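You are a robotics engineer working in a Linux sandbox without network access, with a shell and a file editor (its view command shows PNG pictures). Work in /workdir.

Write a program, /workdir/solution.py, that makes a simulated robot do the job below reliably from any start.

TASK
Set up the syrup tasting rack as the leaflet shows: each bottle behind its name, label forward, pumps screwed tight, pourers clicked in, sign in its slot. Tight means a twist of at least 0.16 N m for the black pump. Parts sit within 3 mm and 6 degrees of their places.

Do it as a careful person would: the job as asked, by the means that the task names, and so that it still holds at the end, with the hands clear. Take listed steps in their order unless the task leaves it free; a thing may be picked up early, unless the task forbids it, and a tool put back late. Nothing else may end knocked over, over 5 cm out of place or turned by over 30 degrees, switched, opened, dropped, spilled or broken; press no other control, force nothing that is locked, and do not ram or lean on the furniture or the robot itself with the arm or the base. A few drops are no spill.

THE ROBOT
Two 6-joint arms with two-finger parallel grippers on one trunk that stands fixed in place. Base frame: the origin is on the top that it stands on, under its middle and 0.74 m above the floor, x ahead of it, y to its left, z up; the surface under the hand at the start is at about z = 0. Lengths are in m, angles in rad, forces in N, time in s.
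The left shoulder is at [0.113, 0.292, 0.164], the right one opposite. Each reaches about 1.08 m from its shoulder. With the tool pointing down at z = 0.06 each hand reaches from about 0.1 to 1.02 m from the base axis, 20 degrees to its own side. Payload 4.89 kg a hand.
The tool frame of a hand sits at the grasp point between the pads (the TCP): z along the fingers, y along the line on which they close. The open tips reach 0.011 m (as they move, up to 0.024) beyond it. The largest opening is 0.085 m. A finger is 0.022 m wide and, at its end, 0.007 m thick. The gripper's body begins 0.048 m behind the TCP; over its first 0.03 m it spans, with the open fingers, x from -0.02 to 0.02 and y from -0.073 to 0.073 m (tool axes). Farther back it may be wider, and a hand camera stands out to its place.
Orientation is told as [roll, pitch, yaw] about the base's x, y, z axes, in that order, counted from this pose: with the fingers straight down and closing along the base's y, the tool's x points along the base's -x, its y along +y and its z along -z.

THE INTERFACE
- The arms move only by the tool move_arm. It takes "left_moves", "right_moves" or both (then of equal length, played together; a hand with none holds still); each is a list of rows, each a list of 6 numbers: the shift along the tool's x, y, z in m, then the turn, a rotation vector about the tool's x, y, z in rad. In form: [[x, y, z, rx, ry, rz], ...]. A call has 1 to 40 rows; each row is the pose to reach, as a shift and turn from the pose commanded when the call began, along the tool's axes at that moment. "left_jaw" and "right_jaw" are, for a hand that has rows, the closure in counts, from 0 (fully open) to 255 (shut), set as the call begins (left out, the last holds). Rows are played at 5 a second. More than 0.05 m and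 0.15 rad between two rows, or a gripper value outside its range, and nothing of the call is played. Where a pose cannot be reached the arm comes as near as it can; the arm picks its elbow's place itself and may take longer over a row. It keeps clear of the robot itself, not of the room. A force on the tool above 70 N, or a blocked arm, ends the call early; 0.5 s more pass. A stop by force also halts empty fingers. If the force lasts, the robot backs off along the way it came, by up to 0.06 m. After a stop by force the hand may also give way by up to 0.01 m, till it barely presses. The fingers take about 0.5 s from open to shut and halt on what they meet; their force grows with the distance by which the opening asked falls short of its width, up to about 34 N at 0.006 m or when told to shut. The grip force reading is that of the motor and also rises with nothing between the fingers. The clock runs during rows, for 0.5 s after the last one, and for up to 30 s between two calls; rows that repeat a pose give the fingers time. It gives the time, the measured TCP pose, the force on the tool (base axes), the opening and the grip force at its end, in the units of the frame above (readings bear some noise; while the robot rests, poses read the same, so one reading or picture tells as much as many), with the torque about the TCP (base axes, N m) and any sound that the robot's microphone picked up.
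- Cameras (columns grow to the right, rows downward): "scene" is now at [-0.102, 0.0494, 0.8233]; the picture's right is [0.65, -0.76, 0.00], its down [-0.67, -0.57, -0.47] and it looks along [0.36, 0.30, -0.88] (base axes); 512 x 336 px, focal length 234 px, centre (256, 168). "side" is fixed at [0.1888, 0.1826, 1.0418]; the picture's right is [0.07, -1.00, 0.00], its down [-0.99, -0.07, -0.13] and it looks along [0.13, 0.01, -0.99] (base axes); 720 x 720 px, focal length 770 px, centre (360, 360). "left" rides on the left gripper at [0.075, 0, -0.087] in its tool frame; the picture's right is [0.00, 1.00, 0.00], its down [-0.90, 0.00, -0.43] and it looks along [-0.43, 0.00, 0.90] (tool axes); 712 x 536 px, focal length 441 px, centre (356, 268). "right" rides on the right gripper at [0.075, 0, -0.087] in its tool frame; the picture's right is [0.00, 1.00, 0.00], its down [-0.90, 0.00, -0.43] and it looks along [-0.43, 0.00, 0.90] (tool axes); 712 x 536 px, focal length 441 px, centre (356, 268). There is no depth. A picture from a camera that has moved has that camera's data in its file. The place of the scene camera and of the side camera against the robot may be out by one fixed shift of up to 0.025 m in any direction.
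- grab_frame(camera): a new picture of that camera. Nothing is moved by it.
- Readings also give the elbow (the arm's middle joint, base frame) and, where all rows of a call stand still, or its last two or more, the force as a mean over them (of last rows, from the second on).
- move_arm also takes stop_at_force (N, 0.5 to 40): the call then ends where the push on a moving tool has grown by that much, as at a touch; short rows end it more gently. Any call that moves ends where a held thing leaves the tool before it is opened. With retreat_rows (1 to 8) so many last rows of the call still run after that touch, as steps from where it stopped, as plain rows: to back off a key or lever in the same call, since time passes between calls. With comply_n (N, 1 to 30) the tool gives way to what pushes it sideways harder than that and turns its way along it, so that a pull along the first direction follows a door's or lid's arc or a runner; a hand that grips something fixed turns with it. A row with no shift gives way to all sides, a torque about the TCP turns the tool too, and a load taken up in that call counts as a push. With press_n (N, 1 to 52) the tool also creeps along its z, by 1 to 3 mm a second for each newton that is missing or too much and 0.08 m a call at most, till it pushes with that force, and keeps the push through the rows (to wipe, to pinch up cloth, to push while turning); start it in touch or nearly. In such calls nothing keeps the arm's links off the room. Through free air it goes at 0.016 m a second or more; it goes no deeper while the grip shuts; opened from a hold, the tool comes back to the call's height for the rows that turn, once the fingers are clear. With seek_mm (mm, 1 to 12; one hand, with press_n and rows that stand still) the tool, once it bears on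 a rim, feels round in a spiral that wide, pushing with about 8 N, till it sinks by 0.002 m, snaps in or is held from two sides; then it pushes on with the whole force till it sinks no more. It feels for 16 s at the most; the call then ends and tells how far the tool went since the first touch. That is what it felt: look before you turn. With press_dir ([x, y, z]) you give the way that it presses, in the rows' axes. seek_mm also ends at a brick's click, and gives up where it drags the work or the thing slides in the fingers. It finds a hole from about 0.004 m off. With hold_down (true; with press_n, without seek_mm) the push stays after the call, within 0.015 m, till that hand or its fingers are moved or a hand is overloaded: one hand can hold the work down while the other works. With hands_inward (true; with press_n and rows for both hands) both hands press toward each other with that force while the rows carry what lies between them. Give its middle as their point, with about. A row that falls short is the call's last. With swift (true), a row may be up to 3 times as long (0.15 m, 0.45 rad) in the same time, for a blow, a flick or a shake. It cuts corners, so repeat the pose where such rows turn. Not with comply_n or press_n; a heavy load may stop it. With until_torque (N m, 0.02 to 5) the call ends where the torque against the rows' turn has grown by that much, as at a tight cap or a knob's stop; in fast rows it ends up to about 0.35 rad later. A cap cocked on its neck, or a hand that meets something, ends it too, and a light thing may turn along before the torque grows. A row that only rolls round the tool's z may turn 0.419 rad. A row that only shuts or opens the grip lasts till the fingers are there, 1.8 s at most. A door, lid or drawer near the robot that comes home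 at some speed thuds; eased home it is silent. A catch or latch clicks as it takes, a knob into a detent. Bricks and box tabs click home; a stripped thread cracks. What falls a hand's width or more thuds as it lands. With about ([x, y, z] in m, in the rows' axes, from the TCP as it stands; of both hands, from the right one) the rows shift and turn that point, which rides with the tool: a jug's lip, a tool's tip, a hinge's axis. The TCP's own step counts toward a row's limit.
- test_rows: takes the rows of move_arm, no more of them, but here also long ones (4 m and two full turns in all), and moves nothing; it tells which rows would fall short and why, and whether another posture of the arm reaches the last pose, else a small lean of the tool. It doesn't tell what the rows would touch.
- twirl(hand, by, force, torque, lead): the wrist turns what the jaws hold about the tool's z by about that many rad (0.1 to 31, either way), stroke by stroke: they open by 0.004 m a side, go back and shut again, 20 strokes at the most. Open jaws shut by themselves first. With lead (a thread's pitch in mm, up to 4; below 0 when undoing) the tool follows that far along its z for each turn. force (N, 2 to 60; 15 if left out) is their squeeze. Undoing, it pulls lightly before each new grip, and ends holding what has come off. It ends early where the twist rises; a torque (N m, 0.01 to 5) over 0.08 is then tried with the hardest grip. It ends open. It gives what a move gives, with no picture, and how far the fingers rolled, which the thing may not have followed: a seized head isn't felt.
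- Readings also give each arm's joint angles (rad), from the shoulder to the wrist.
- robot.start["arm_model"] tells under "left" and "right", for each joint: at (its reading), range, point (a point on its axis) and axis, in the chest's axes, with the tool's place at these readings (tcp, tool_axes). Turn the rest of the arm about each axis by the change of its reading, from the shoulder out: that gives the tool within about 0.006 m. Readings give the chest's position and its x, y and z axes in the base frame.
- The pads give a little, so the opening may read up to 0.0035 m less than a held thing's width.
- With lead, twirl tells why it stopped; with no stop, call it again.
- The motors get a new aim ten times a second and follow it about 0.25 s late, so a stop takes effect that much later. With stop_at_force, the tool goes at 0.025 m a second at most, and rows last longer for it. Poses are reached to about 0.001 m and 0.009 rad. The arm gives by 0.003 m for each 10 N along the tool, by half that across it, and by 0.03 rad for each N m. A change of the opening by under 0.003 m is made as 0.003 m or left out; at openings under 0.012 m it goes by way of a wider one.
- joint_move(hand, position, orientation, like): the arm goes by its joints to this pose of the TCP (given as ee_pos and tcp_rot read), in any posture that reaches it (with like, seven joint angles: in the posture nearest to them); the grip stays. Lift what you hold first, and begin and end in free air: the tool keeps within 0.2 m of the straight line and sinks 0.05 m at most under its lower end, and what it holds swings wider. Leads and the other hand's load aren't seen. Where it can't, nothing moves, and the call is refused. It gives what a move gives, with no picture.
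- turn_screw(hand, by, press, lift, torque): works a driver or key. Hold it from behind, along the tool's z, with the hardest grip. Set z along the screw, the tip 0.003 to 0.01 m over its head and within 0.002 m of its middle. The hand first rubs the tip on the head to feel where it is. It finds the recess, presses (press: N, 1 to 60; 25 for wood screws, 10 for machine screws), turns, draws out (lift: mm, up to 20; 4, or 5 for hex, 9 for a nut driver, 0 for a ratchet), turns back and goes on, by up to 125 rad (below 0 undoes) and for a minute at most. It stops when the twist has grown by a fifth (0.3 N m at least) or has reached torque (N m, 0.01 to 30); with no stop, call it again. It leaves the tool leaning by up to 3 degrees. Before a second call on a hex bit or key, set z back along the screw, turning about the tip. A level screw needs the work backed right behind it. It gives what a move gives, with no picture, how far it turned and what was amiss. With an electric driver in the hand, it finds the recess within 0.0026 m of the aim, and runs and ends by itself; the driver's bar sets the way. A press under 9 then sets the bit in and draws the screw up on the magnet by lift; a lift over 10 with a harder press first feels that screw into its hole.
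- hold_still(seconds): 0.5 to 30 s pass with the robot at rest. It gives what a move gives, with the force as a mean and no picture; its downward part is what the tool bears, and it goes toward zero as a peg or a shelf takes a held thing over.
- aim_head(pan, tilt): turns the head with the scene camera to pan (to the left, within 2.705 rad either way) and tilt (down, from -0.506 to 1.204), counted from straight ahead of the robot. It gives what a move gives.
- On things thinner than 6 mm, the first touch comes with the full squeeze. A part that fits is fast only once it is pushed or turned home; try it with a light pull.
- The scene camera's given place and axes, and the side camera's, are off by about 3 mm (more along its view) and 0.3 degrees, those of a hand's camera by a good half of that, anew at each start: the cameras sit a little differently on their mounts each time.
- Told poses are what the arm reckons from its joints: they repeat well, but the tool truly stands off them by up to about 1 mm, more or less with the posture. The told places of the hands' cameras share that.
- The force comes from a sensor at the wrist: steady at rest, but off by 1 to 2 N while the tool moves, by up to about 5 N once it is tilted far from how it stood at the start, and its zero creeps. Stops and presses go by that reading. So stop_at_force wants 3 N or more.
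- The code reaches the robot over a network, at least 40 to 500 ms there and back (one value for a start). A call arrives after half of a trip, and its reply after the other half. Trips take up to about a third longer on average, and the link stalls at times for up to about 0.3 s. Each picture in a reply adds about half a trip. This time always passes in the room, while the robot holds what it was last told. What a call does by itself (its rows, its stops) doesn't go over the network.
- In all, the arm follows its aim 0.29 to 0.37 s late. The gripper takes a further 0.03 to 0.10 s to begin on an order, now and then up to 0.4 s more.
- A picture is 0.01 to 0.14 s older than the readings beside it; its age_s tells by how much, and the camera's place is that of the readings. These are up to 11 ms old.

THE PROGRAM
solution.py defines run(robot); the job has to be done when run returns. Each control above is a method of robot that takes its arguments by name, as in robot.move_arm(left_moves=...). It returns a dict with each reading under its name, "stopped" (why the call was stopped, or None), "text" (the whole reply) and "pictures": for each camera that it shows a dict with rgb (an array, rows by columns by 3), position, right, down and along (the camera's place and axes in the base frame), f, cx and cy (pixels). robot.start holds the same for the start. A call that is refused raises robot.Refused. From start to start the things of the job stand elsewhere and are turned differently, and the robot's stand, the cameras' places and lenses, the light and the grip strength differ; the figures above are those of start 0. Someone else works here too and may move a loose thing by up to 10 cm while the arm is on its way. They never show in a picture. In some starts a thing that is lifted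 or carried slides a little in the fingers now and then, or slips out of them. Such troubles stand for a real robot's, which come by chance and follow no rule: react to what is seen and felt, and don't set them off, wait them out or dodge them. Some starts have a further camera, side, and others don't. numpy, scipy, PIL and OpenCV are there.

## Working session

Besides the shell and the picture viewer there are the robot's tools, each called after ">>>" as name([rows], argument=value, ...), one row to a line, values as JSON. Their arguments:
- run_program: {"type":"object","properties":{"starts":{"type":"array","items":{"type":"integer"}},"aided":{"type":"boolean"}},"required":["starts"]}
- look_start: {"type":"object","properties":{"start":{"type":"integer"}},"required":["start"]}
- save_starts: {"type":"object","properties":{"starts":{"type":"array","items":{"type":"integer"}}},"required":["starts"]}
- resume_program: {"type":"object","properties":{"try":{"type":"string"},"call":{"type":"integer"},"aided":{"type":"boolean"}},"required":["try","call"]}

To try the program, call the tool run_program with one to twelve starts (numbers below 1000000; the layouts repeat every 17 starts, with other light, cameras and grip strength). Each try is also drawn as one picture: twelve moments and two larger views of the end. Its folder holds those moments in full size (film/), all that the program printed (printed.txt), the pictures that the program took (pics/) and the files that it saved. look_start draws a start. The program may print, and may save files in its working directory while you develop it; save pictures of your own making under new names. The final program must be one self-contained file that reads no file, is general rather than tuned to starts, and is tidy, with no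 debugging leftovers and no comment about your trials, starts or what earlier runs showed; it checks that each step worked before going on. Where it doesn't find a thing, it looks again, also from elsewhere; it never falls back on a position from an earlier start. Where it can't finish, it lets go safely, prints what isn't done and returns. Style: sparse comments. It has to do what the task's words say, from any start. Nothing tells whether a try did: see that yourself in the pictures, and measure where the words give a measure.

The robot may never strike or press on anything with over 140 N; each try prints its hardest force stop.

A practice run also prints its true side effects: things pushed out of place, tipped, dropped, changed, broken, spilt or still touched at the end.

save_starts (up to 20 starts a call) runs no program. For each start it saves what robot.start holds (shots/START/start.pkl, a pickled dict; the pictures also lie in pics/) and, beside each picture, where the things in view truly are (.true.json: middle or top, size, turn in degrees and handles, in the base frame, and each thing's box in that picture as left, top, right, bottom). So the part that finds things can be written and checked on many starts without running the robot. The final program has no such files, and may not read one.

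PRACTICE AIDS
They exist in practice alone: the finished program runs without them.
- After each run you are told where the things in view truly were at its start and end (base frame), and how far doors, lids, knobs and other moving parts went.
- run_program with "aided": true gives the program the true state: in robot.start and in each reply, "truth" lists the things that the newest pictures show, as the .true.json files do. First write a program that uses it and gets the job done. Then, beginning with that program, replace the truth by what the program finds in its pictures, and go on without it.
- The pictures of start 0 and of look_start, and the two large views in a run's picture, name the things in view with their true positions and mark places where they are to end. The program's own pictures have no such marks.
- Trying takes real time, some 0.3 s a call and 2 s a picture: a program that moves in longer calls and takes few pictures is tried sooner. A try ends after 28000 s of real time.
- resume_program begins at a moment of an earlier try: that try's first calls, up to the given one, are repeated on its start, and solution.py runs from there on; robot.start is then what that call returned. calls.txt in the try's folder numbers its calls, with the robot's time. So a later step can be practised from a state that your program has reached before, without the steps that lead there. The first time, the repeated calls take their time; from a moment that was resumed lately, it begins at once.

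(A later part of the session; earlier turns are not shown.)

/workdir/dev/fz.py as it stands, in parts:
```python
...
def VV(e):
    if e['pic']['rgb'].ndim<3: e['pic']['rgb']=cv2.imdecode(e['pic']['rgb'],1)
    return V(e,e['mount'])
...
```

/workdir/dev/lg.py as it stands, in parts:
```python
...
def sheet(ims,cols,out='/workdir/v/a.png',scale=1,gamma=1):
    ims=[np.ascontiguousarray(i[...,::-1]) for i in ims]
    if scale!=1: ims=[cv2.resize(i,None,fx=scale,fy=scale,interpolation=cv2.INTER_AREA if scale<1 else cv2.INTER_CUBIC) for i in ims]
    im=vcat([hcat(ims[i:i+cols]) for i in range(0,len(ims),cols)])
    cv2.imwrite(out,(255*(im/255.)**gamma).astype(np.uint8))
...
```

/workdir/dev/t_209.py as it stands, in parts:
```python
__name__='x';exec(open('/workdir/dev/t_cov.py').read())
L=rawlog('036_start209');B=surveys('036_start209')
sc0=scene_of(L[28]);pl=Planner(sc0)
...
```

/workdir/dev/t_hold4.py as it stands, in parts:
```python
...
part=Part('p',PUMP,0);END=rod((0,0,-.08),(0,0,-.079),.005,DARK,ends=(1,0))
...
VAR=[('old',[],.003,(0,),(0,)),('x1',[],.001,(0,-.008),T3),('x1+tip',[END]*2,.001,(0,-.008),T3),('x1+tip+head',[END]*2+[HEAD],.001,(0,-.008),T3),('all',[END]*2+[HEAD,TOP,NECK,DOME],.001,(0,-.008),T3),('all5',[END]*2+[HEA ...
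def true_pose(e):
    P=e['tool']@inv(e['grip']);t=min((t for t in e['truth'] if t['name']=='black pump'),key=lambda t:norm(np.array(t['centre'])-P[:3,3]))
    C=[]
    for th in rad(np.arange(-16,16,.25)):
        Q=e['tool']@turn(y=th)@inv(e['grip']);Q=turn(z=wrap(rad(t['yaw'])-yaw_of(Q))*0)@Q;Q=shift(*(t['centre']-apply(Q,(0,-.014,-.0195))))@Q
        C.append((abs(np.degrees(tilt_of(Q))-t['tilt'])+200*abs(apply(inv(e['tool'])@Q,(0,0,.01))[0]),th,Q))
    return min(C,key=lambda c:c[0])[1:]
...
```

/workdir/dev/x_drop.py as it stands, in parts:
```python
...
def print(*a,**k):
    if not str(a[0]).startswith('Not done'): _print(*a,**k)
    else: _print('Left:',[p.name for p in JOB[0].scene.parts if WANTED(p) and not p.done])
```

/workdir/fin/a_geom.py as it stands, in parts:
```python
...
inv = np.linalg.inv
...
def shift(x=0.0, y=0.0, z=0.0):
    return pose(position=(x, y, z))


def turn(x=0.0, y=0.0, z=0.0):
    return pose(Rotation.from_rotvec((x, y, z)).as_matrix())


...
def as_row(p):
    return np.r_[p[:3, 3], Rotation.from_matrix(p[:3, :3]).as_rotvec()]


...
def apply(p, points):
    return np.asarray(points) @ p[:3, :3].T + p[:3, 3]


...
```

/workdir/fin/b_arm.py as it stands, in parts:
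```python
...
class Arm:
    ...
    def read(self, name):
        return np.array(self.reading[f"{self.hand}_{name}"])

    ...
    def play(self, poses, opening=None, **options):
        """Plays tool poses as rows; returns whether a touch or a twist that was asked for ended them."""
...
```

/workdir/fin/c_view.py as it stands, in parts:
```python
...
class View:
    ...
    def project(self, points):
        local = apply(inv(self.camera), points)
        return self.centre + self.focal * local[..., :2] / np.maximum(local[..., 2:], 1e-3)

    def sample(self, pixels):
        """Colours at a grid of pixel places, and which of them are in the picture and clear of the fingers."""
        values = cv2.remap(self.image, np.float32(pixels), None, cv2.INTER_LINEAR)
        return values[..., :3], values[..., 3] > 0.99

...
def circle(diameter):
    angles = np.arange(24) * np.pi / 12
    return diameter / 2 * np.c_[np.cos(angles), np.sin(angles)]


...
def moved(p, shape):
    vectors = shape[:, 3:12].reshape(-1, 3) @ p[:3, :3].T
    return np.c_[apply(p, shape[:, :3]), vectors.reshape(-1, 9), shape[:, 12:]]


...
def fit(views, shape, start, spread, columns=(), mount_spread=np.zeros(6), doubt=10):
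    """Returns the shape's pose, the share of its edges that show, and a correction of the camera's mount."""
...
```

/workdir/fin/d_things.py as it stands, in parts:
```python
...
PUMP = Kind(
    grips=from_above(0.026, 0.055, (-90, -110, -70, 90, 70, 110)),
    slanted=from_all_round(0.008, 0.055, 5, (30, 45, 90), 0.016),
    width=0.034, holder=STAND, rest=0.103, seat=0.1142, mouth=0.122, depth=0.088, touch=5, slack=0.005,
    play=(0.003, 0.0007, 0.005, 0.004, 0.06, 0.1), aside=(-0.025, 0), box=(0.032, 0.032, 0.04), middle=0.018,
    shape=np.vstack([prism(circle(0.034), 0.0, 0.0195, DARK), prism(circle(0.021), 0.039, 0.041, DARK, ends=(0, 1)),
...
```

```bash
cd /workdir && cat > dev/t_207c.py <<'EOF'
sys_argv=None
s=open('/workdir/dev/t_hold4.py').read();exec(s[:s.index('out=[]')])
ims=[]
for r,i,e in [h for h in H if h[0][:3]=='040'][:6:5]+[h for h in H if h[0]=='036_start209'][:1]:
    v=VV(e);g=e['grip'];th,Q=true_pose(e);S=np.vstack([part.hanging]+VAR[5][1]);shape=moved(inv(g),S)
    t,sh,_=fit([v],shape,Q@g,(.001,.0007,.001,.004,.01,.1),());print(sh,as_row(inv(Q@g)@t)*(1e3,1e3,1e3,57,57,57),np.degrees(th))
    R=[fit([v],shape,v.tool@shift(z=z+.016)@turn(y=t)@shift(z=-.016),(.001,)+PUMP.play[1:],())[:2] for z in (0,-.008) for t in T5];t,sh=max(R,key=lambda r:r[1]);print(sh,as_row(inv(Q@g)@t)*(1e3,1e3,1e3,57,57,57))
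    u=v.project(apply(Q,(0,0,-.08))).round().astype(int);print((v.image[u[1]-10:u[1]+24:2,u[0]-1:u[0]+2,:3].mean((1,2))*100).round())
    im=cv2.resize((np.clip(v.image[...,:3]*.8,0,1)**.7*255).astype(np.uint8),None,fx=2,fy=2,interpolation=cv2.INTER_CUBIC)
    s=moved(t@inv(g),S);tc=v.camera[:3,3]-s[:,:3];l,rr=((s[:,k:k+3]*tc).sum(1)>0 for k in(6,9));uv=v.project(s[l!=rr][:,:3])
    for u in uv: cv2.circle(im,tuple(((u+.5)*2-.5).round().astype(int).tolist()),1,(255,0,0) if v.sample(u[None,None])[1][0,0] else (0,0,255),-1)
    ims.append(im[380:1072,560:860])
sheet(ims,3)
EOF
python dev/t_207c.py
```

```text
0.5845173866886384 [ 0.8 -0.5 -0.3 -0.  -1.1 -2.6] 5.25
0.6189072521129809 [ 1.5 -0.5 -0.9 -0.  -3.1  1.1]
[90. 91. 91. 93. 78. 77. 76. 75. 73. 73. 72. 71. 71. 71. 71. 71. 71.]
0.4922141754391475 [ 0.5 -0.3  0.2 -0.1 -1.8 -0.6] 10.0
0.5847410832059108 [ 3.3 -0.2 -1.1 -0.  -8.2 -0. ]
[46. 49. 54. 81. 79. 78. 78. 76. 77. 75. 74. 73. 73. 72. 72. 71. 71.]
0.6108859153312688 [-0.5 -0.2 -2.3  0.1  1.2  0.7] -2.0
0.6665378654634133 [-1.  -0.2 -1.6  0.1  3.3  0.6]
[76. 75. 76. 76. 76. 76. 76. 75. 75. 74. 72. 72. 72. 71. 72. 73. 74.]
```

View /workdir/v/a.png

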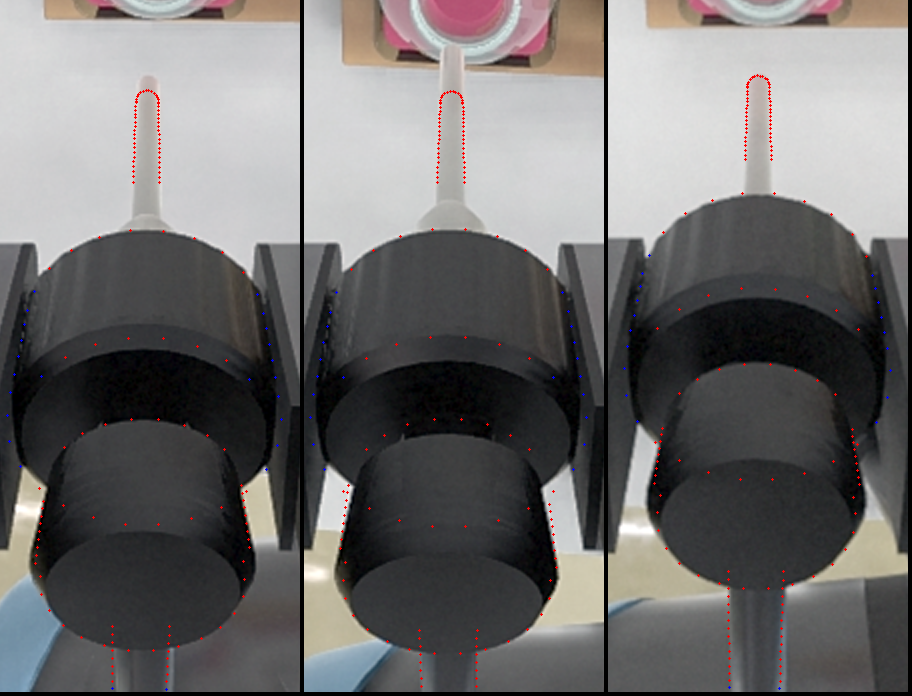

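```bash
cd /workdir && ls && cat build.sh && wc -l fin/*.py
```

```text
__pycache__
build.sh
cache
dev
fin
old
pics
runs
shots
solution.py
src
start0
v
#!/bin/sh
cd /workdir; cat fin/[a-z]_*.py $1 > solution.py && python -c "exec(open('solution.py').read())" && wc -l solution.py
   73 fin/a_geom.py
  164 fin/b_arm.py
  202 fin/c_view.py
  323 fin/d_things.py
  180 fin/e_scene.py
  138 fin/f_plan.py
  308 fin/g_job.py
 1388 total
```

```bash
cd /workdir && cat fin/a_geom.py fin/b_arm.py fin/c_view.py
```

```text
"""Sets up the syrup tasting rack: bottles first, then pumps, pourers and the sign."""
import re
from dataclasses import dataclass, field
from itertools import chain, combinations_with_replacement, product

import cv2
import numpy as np
from scipy.ndimage import gaussian_filter
from scipy.spatial.transform import Rotation

rad = np.radians
inv = np.linalg.inv
norm = np.linalg.norm


class Trouble(Exception):
    """A step could not be done."""


# ---------------------------------------------------------------- poses (4 x 4)

def pose(rotation=np.eye(3), position=(0, 0, 0)):
    result = np.eye(4)
    result[:3, :3] = rotation
    result[:3, 3] = position
    return result


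def shift(x=0.0, y=0.0, z=0.0):
    return pose(position=(x, y, z))


def turn(x=0.0, y=0.0, z=0.0):
    return pose(Rotation.from_rotvec((x, y, z)).as_matrix())


def upright(x, y, z, yaw):
    return shift(x, y, z) @ turn(z=yaw)


def as_row(p):
    return np.r_[p[:3, 3], Rotation.from_matrix(p[:3, :3]).as_rotvec()]


def from_row(row):
    return shift(*row[:3]) @ turn(*row[3:])


def apply(p, points):
    return np.asarray(points) @ p[:3, :3].T + p[:3, 3]


def yaw_of(p):
    return np.arctan2(p[1, 0] - p[0, 1], p[0, 0] + p[1, 1])


def tilt_of(p):
    return np.arccos(np.clip(p[2, 2], -1, 1))


def wrap(angle):
    return (angle + np.pi) % (2 * np.pi) - np.pi


def apart(a, b):
    return norm(a[:2, 3] - b[:2, 3])


def at_height(p, z):
    return shift(z=z - p[2, 3]) @ p


DOWN = turn(y=np.pi)


# ---------------------------------------------------------------- arms

MIRROR = np.diag([1.0, -1, 1, 1])
FLANGE = pose(np.array([[-1.0, 0, 0], [0, 0, 1], [0, 1, 0]]))
BASE = np.array([0.06, -0.42, 0.164])
UPPER, FORE, OFFSET, WRIST, TOOL = 0.425, 0.392, 0.134, 0.1, 0.242
ROLL_LIMIT = 3.0
FULL_OPENING = 0.085
HOVER_Z, CROSS_Z = 0.20, 0.24
LEFT_PARKED = (-2.6, 0.0, 1.4, 1.4, 1.571, -1.0)


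def forearm_end(q):
    return shift(*BASE) @ turn(z=q[0]) @ shift(y=OFFSET) @ turn(y=q[1]) @ shift(z=UPPER) @ turn(y=q[2]) @ shift(z=FORE)


def forward(q):
    """Tool pose of the right arm; the left arm is its mirror image."""
    return forearm_end(q) @ turn(y=-q[3]) @ shift(x=WRIST) @ turn(x=-q[4]) @ shift(y=TOOL) @ turn(y=q[5]) @ FLANGE


def joints_for(p):
    """Joint angles of the right arm, elbow up, or None where the elbow would be about straight."""
    w = p[:3, 3] - TOOL * p[:3, 2] - BASE
    pan = np.arctan2(w[1], w[0]) - np.arcsin(OFFSET / max(np.hypot(w[0], w[1]), OFFSET))
    z, w = apply(turn(z=-pan), [p[:3, 2], w])
    tilt, pitch = np.arccos(np.clip(z[1], -1, 1)), np.arctan2(-z[0], -z[2])
    x, y = w[0] - WRIST * np.cos(pitch), w[2] + WRIST * np.sin(pitch)
    c = (x * x + y * y - UPPER ** 2 - FORE ** 2) / (2 * UPPER * FORE)
    if abs(c) > np.cos(0.2):
        return None
    elbow = np.arccos(c)
    lift = np.arctan2(x, y) - np.arctan2(FORE * np.sin(elbow), UPPER + FORE * c)
    rest = inv(turn(z=pan) @ turn(y=pitch) @ turn(x=-tilt)) @ p @ FLANGE.T
    return np.array([wrap(pan), lift, elbow, lift + elbow - pitch, tilt, np.arctan2(rest[0, 2], rest[0, 0])])


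def distance(p):
    return norm(p[:2, 3] - BASE[:2])


def eased(p, pivot=None):
    """The tool pose, leant about the pivot as far as it takes to be in reach."""
    out, centre = (p[:2, 3] - BASE[:2]) / distance(p), shift(*(p if pivot is None else pivot)[:3, 3])
    for lean in np.arange(0, 0.9, 0.004):
        leant = centre @ turn(lean * out[1], -lean * out[0]) @ inv(centre) @ p
        if joints_for(leant) is not None:
            return leant
    raise Trouble("a place is out of reach")


def workable(p):
    q = joints_for(p)
    return q is not None and abs(q[5]) < ROLL_LIMIT


def drawn_back(tool, most=0.11):
    """The tool pose moved toward the height for looking, as steeply as what is between the fingers allows."""
    up = tool[2, :3] * (1, 0, 1)
    return tool @ shift(*up / norm(up) * np.clip(HOVER_Z - tool[2, 3], 0, most))


class Arm:
    """Moves one hand. Rows count from the commanded pose, which is tracked in `aim`."""

    def __init__(self, robot, hand, reading):
        self.robot, self.hand, self.reading = robot, hand, reading
        self.aim = self.pose()
        self.sounds = []

    def read(self, name):
        return np.array(self.reading[f"{self.hand}_{name}"])

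    def pose(self):
        return pose(Rotation.from_euler("xyz", self.read("tcp_rot")).as_matrix(), self.read("ee_pos")) @ DOWN

    def joints(self):
        return np.delete(self.read("joint angles"), 2)

    def take_reading(self, reading):
        self.reading = reading
        self.sounds += re.findall("snap|pop", " ".join(re.findall("^heard.*", reading["text"], re.MULTILINE)))

    def settle(self):
        self.take_reading(self.robot.hold_still(seconds=0.5))

    def play(self, poses, opening=None, **options):
        """Plays tool poses as rows; returns whether a touch or a twist that was asked for ended them."""
        for i in range(0, len(poses), 22):
            rows = poses[i:i + 22]
            order = {f"{self.hand}_moves": [as_row(inv(self.aim) @ p).tolist() for p in rows]}
            if opening is not None:
                order[f"{self.hand}_jaw"] = max(round(255 * (1 - opening / FULL_OPENING)), 0)
            try:
                self.take_reading(self.robot.move_arm(**order, **options))
            except self.robot.Refused as refusal:
                raise Trouble(str(refusal)) from None
            stopped = self.reading["stopped"]
            error = as_row(inv(rows[-1]) @ self.pose())
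            if stopped or "press_n" in options or norm(error[:3]) > 0.015:
                self.aim = self.pose()
            else:
                free = norm(self.read("contact_force")) < 6
                self.aim = rows[-1] @ from_row(error * (0.25 if free else 0))
            if stopped and ("left the tool" in stopped or not {"stop_at_force", "until_torque"} & set(options)):
                raise Trouble(stopped)
            if stopped:
                return True
        return False

    def jaws(self, opening):
        self.play([self.aim] * 3, opening)
        return float(self.read("opening"))

    def follow(self, path, step=0.036, **options):
        """Plays path(t), t from 0 to 1, in as many rows as the limits ask."""
        count = 1
        while True:
            poses = [path(k / count) for k in range(1, count + 1)]
            steps = np.array([as_row(inv(a) @ b) for a, b in zip([path(0)] + poses, poses)])
            excess = max(norm(steps[:, :3], axis=1).max() / step, norm(steps[:, 3:], axis=1).max() / 0.12)
            if excess <= 1 or count > 150:
                return self.play(poses, **options)
            count = max(count + 1, int(count * min(excess, 3)))

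    def line(self, goal, pivot=None, **options):
        """Straight to the goal, the wrist turning the way that its range allows."""
        start, now, then = self.aim, self.joints(), joints_for(eased(goal, pivot))
        yaws = [yaw_of(p @ DOWN) for p in (start, goal)]
        swing = wrap(yaws[1] - yaws[0])
        if abs(swing) > 0.1 or apart(start, goal) > 0.03:
            swing += 2 * np.pi * round((then[0] - then[5] - now[0] + now[5] - swing) / (2 * np.pi))
        first, last = (pose((turn(z=-yaw) @ p)[:3, :3]) for yaw, p in zip(yaws, (start, goal)))
        tilt = as_row(inv(first) @ last)
        return self.follow(lambda t: eased(
            upright(*(start[:3, 3] + t * (goal[:3, 3] - start[:3, 3])), yaws[0] + t * swing)
            @ first @ from_row(tilt * t), pivot), **options)

    def approach(self, goal):
        if self.line(goal, step=0.01, stop_at_force=6):
            raise Trouble("the hand met something")

    def lift(self, by, **options):
        return self.line(shift(z=by) @ self.aim, **options)

    def rise(self, z):
        if self.aim[2, 3] < z - 0.003:
            self.line(at_height(self.aim, z))

    def travel(self, goal, z, pivot=None, opening=None):
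        """Up to the height z, across and down to the goal."""
        self.rise(z)
        self.line(at_height(goal, max(z, goal[2, 3])), opening=opening)
        if goal[2, 3] < z - 0.003:
            self.line(goal, pivot)


def park_left(robot, reading):
    left = Arm(robot, "left", reading)
    start = left.joints()
    left.follow(lambda t: MIRROR @ forward(start + t * (LEFT_PARKED - start)) @ MIRROR)
    return left.reading


# ---------------------------------------------------------------- pictures
# A cue is a mix of the colour channels that is higher on a thing than beside it.

WARM = (1.0, 0.0, -1.0)
COOL = (-1.0, 0.0, 1.0)
STEEL = (-1.0, 0.0, 0.2)
GLASS = (-1.0, 0.0, 0.0)
DARK = (-0.33, -0.34, -0.33)
PALE = (0.33, 0.34, 0.33)
CHROMA = np.array([[0.866, -0.866, 0.0], [0.5, 0.5, -1.0]])


def tint(hue):
    return tuple(np.array([np.cos(hue), np.sin(hue)]) @ CHROMA)


def hue_saturation_level(rgb):
    u, w = np.moveaxis(rgb @ CHROMA.T, -1, 0)
    level = rgb.mean(-1)
    return np.arctan2(w, u), np.hypot(u, w) / (level + 0.02), level


def finger_outline(opening):
    y, tip = opening / 2, 0.0225 - 0.0125 * (opening / FULL_OPENING) ** 2
    return np.array([(0.012, y + 0.009, tip), (0.012, y - 0.001, tip), (-0.012, y - 0.001, tip),
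                     (-0.012, y - 0.001, -0.06), (0.02, 0.1, -0.06), (0.006, y + 0.034, tip - 0.034),
                     (0.006, y + 0.021, tip - 0.03), (0.007, y + 0.017, tip - 0.008)])


class View:
    """A picture of the hand camera, balanced so that the table top reads 1 in each channel."""

    def __init__(self, picture, tool, opening, mount):
        self.tool, self.focal = tool, picture["f"]
        self.centre = np.array([picture["cx"], picture["cy"]]) - 0.5
        self.camera = pose(np.c_[picture["right"], picture["down"], picture["along"]], picture["position"]) @ mount
        rgb = np.asarray(picture["rgb"], np.float32)
        free = np.pad(np.ones(np.array(rgb.shape[:2]) - 4, np.float32), 2)
        for side in (1, -1):
            outline = self.project(apply(tool, finger_outline(opening) * (1, side, 1)))
            cv2.fillPoly(free, [np.int32(outline.round())], 0)
        pixels = rgb[free > 0][::7]
        darkest = pixels.min(1)
        self.image = np.dstack([rgb / np.median(pixels[darkest >= np.median(darkest)], 0), free])

    def project(self, points):
        local = apply(inv(self.camera), points)
        return self.centre + self.focal * local[..., :2] / np.maximum(local[..., 2:], 1e-3)

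    def sample(self, pixels):
        """Colours at a grid of pixel places, and which of them are in the picture and clear of the fingers."""
        values = cv2.remap(self.image, np.float32(pixels), None, cv2.INTER_LINEAR)
        return values[..., :3], values[..., 3] > 0.99

    def blocking(self, points, columns, margin=0.0):
        """For each point, which columns stand between it and the camera."""
        ray = self.camera[:3, 3] - points
        below = (columns[:, 2] - points[:, 2:]) / np.maximum(ray[:, 2:], 1e-3)
        ray, offset = ray[:, None, :2], columns[:, :2] - points[:, None, :2]
        nearest = np.clip((offset * ray).sum(2) / ((ray * ray).sum(2) + 1e-9), 0, np.clip(below, 0, 1))
        return (below > 0) & (norm(offset - nearest[..., None] * ray, axis=2) < columns[:, 3] + margin)

    def hidden(self, points, columns):
        if len(columns) == 0 or len(points) == 0:
            return np.zeros(len(points), bool)
        foot = np.r_[points[:, :2].mean(0), points[:, 2].min()]
        near = self.blocking(foot[None], columns, norm(points - foot, axis=1).max())[0]
        return self.blocking(points, columns[near]).any(1)


# ---------------------------------------------------------------- outlines
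# A shape is a table of edge points: place, direction, the normals of the two faces that meet there, cue.
# An edge shows where just one of its faces looks at the camera.

def rectangle(width, depth, corner=0.0):
    arc = np.linspace(0, np.pi / 2, 4 if corner else 1)
    return np.vstack([np.c_[x * (width / 2 - corner) + corner * np.cos(arc + k * np.pi / 2),
                            y * (depth / 2 - corner) + corner * np.sin(arc + k * np.pi / 2)]
                      for k, (x, y) in enumerate(((1, 1), (-1, 1), (-1, -1), (1, -1)))])


def circle(diameter):
    angles = np.arange(24) * np.pi / 12
    return diameter / 2 * np.c_[np.cos(angles), np.sin(angles)]


def edge(start, end, left, right, cue, pitch):
    start, end = np.array(start), np.array(end)
    count = max(1, round(norm(end - start) / pitch))
    places = start + (np.arange(count)[:, None] + 0.5) / count * (end - start)
    return np.c_[places, np.tile(np.r_[(end - start) / norm(end - start), left, right, cue], (count, 1))]


def patch(corners, z, cue, pitch=0.003):
    return np.vstack([edge((*a, z), (*b, z), (0, 0, 1), (0, 0, 0), cue, pitch)
                      for a, b in zip(corners, np.roll(corners, -1, 0))])


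def prism(corners, bottom, top, cue, pitch=0.003, ends=(1, 1)):
    sides = np.roll(corners, -1, 0) - corners
    normals = np.c_[sides[:, 1], -sides[:, 0], np.zeros(len(sides))] / norm(sides, axis=1)[:, None]
    edges = []
    for a, side, before, normal in zip(corners, sides, np.roll(normals, 1, 0), normals):
        edges.append(edge((*a, bottom), (*a, top), before, normal, cue, pitch))
        if ends[0]:
            edges.append(edge((*a, bottom), (*(a + side), bottom), normal, (0, 0, -1), cue, pitch))
        if ends[1]:
            edges.append(edge((*a, top), (*(a + side), top), (0, 0, 1), normal, cue, pitch))
    return np.vstack(edges)


def moved(p, shape):
    vectors = shape[:, 3:12].reshape(-1, 3) @ p[:3, :3].T
    return np.c_[apply(p, shape[:, :3]), vectors.reshape(-1, 9), shape[:, 12:]]


def rod(start, end, diameter, cue, pitch=0.002, ends=(0, 0)):
    way = np.subtract(end, start)
    frame = pose(Rotation.align_vectors([way], [(0, 0, 1)])[0].as_matrix(), start)
    return moved(frame, prism(circle(diameter), 0, norm(way), cue, pitch, ends))


# ---------------------------------------------------------------- fitting outlines to pictures

STEP = 0.5


def contrasts(view, shape, p, columns, reach):
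    """For each edge point in sight: the contrast along its normal, and how motions shift it there."""
    shape = moved(p, shape)
    to_camera = view.camera[:3, 3] - shape[:, :3]
    left, right = ((shape[:, k:k + 3] * to_camera).sum(1) > 0 for k in (6, 9))
    shape[right, 3:6] *= -1
    shape = shape[left != right]
    shape = shape[~view.hidden(shape[:, :3], columns)]
    pixels = view.project(shape[:, :3])
    if len(shape) == 0:
        return np.zeros((0, 2 * reach + 1)), np.zeros((0, 12))
    along = view.project(shape[:, :3] + 1e-4 * shape[:, 3:6]) - pixels
    along /= norm(along, axis=1)[:, None] + 1e-12
    out = along[:, ::-1] * (-1, 1)
    line = pixels[:, None] + STEP * np.arange(-reach - 2, reach + 3)[:, None] * out[:, None]
    samples = [view.sample(line + k * along[:, None]) for k in (-1.5, 0, 1.5)]
    level = (np.mean([rgb for rgb, _ in samples], 0) * shape[:, None, 12:]).sum(2)
    free = np.all([free for _, free in samples], 0)
    contrast = np.maximum(level[:, :-4] - level[:, 4:], 0) * free[:, :-4] * free[:, 4:]
    local = apply(inv(view.camera), shape[:, :3])
    slope = np.c_[out, -(out * local[:, :2]).sum(1) / local[:, 2]] * view.focal / local[:, 2:] / STEP
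    own = slope @ (inv(view.camera) @ p)[:3, :3]
    motion = np.c_[own, np.cross(apply(inv(p), shape[:, :3]), own), -slope, -np.cross(local, slope)]
    seen = free[:, reach] & free[:, reach + 4]
    return contrast[seen], motion[seen]


def gather(views, shape, p, columns, reach):
    tables = [contrasts(view, shape, p, columns, reach) for view in views]
    return [np.vstack(column) for column in zip(*tables)]


def strength(contrast):
    return contrast ** 2 / (contrast ** 2 + 0.05 ** 2)


def search(views, shape, p, spread, columns):
    """The pose with the most edge support among many trials round p."""
    rng, reach, total = np.random.default_rng(0), 60, np.zeros(6)
    for scale in (1.0, 0.5, 0.25, 0.12):
        contrast, motion = gather(views, shape, p @ from_row(total), columns, reach)
        if len(contrast) < 8:
            break
        trials = rng.normal(size=(1200, 6)) * spread * scale
        trials[0] = 0
        shifts = trials @ motion[:, :6].T
        blur = max(0.2 * np.sqrt(np.mean(shifts ** 2)), 0.6)
        support = cv2.GaussianBlur(np.pad(strength(contrast), ((0, 0), (1, 1))), (0, 1), blur, sigmaY=0.01)
        cells = np.clip(shifts.round().astype(int) + reach + 1, 0, 2 * reach + 2)
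        score = support[np.arange(len(support)), cells].mean(1)
        total += trials[np.argmax(score - 0.004 * (((total + trials) / (spread + 1e-9)) ** 2).sum(1))]
    return p @ from_row(total)


def fit(views, shape, start, spread, columns=(), mount_spread=np.zeros(6), doubt=10):
    """Returns the shape's pose, the share of its edges that show, and a correction of the camera's mount."""
    spreads = np.r_[spread, mount_spread] + 1e-9
    p, mount, reach = search(views, shape, start, np.array(spread), columns), np.eye(4), 12
    offsets = np.arange(-reach, reach + 1)
    for width in (4, 3, 3, 2, 2, 2, 2):
        contrast, motion = gather(views, shape, p, columns, reach)
        if len(contrast) < 8:
            return start, 0.0, mount
        pull = contrast ** 2 * np.exp(-0.5 * (offsets / width) ** 2)
        miss = pull @ offsets / (pull.sum(1) + 1e-12)
        weighted = motion.T * strength(np.sqrt(pull.max(1))) / (1 + (miss / 2) ** 2) / 9
        drift = np.r_[as_row(inv(start) @ p), as_row(mount)]
        step = np.linalg.solve(weighted @ motion + np.diag(spreads ** -2),
                               weighted @ (1.5 * miss) - drift / spreads ** 2)
        p, mount = p @ from_row(step[:6]), mount @ from_row(step[6:])
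        for view in views:
            view.camera = view.camera @ from_row(step[6:])
    return p, strength(contrast[:, reach - 1:reach + 2].max(1)).sum() / (len(contrast) + doubt), mount
```

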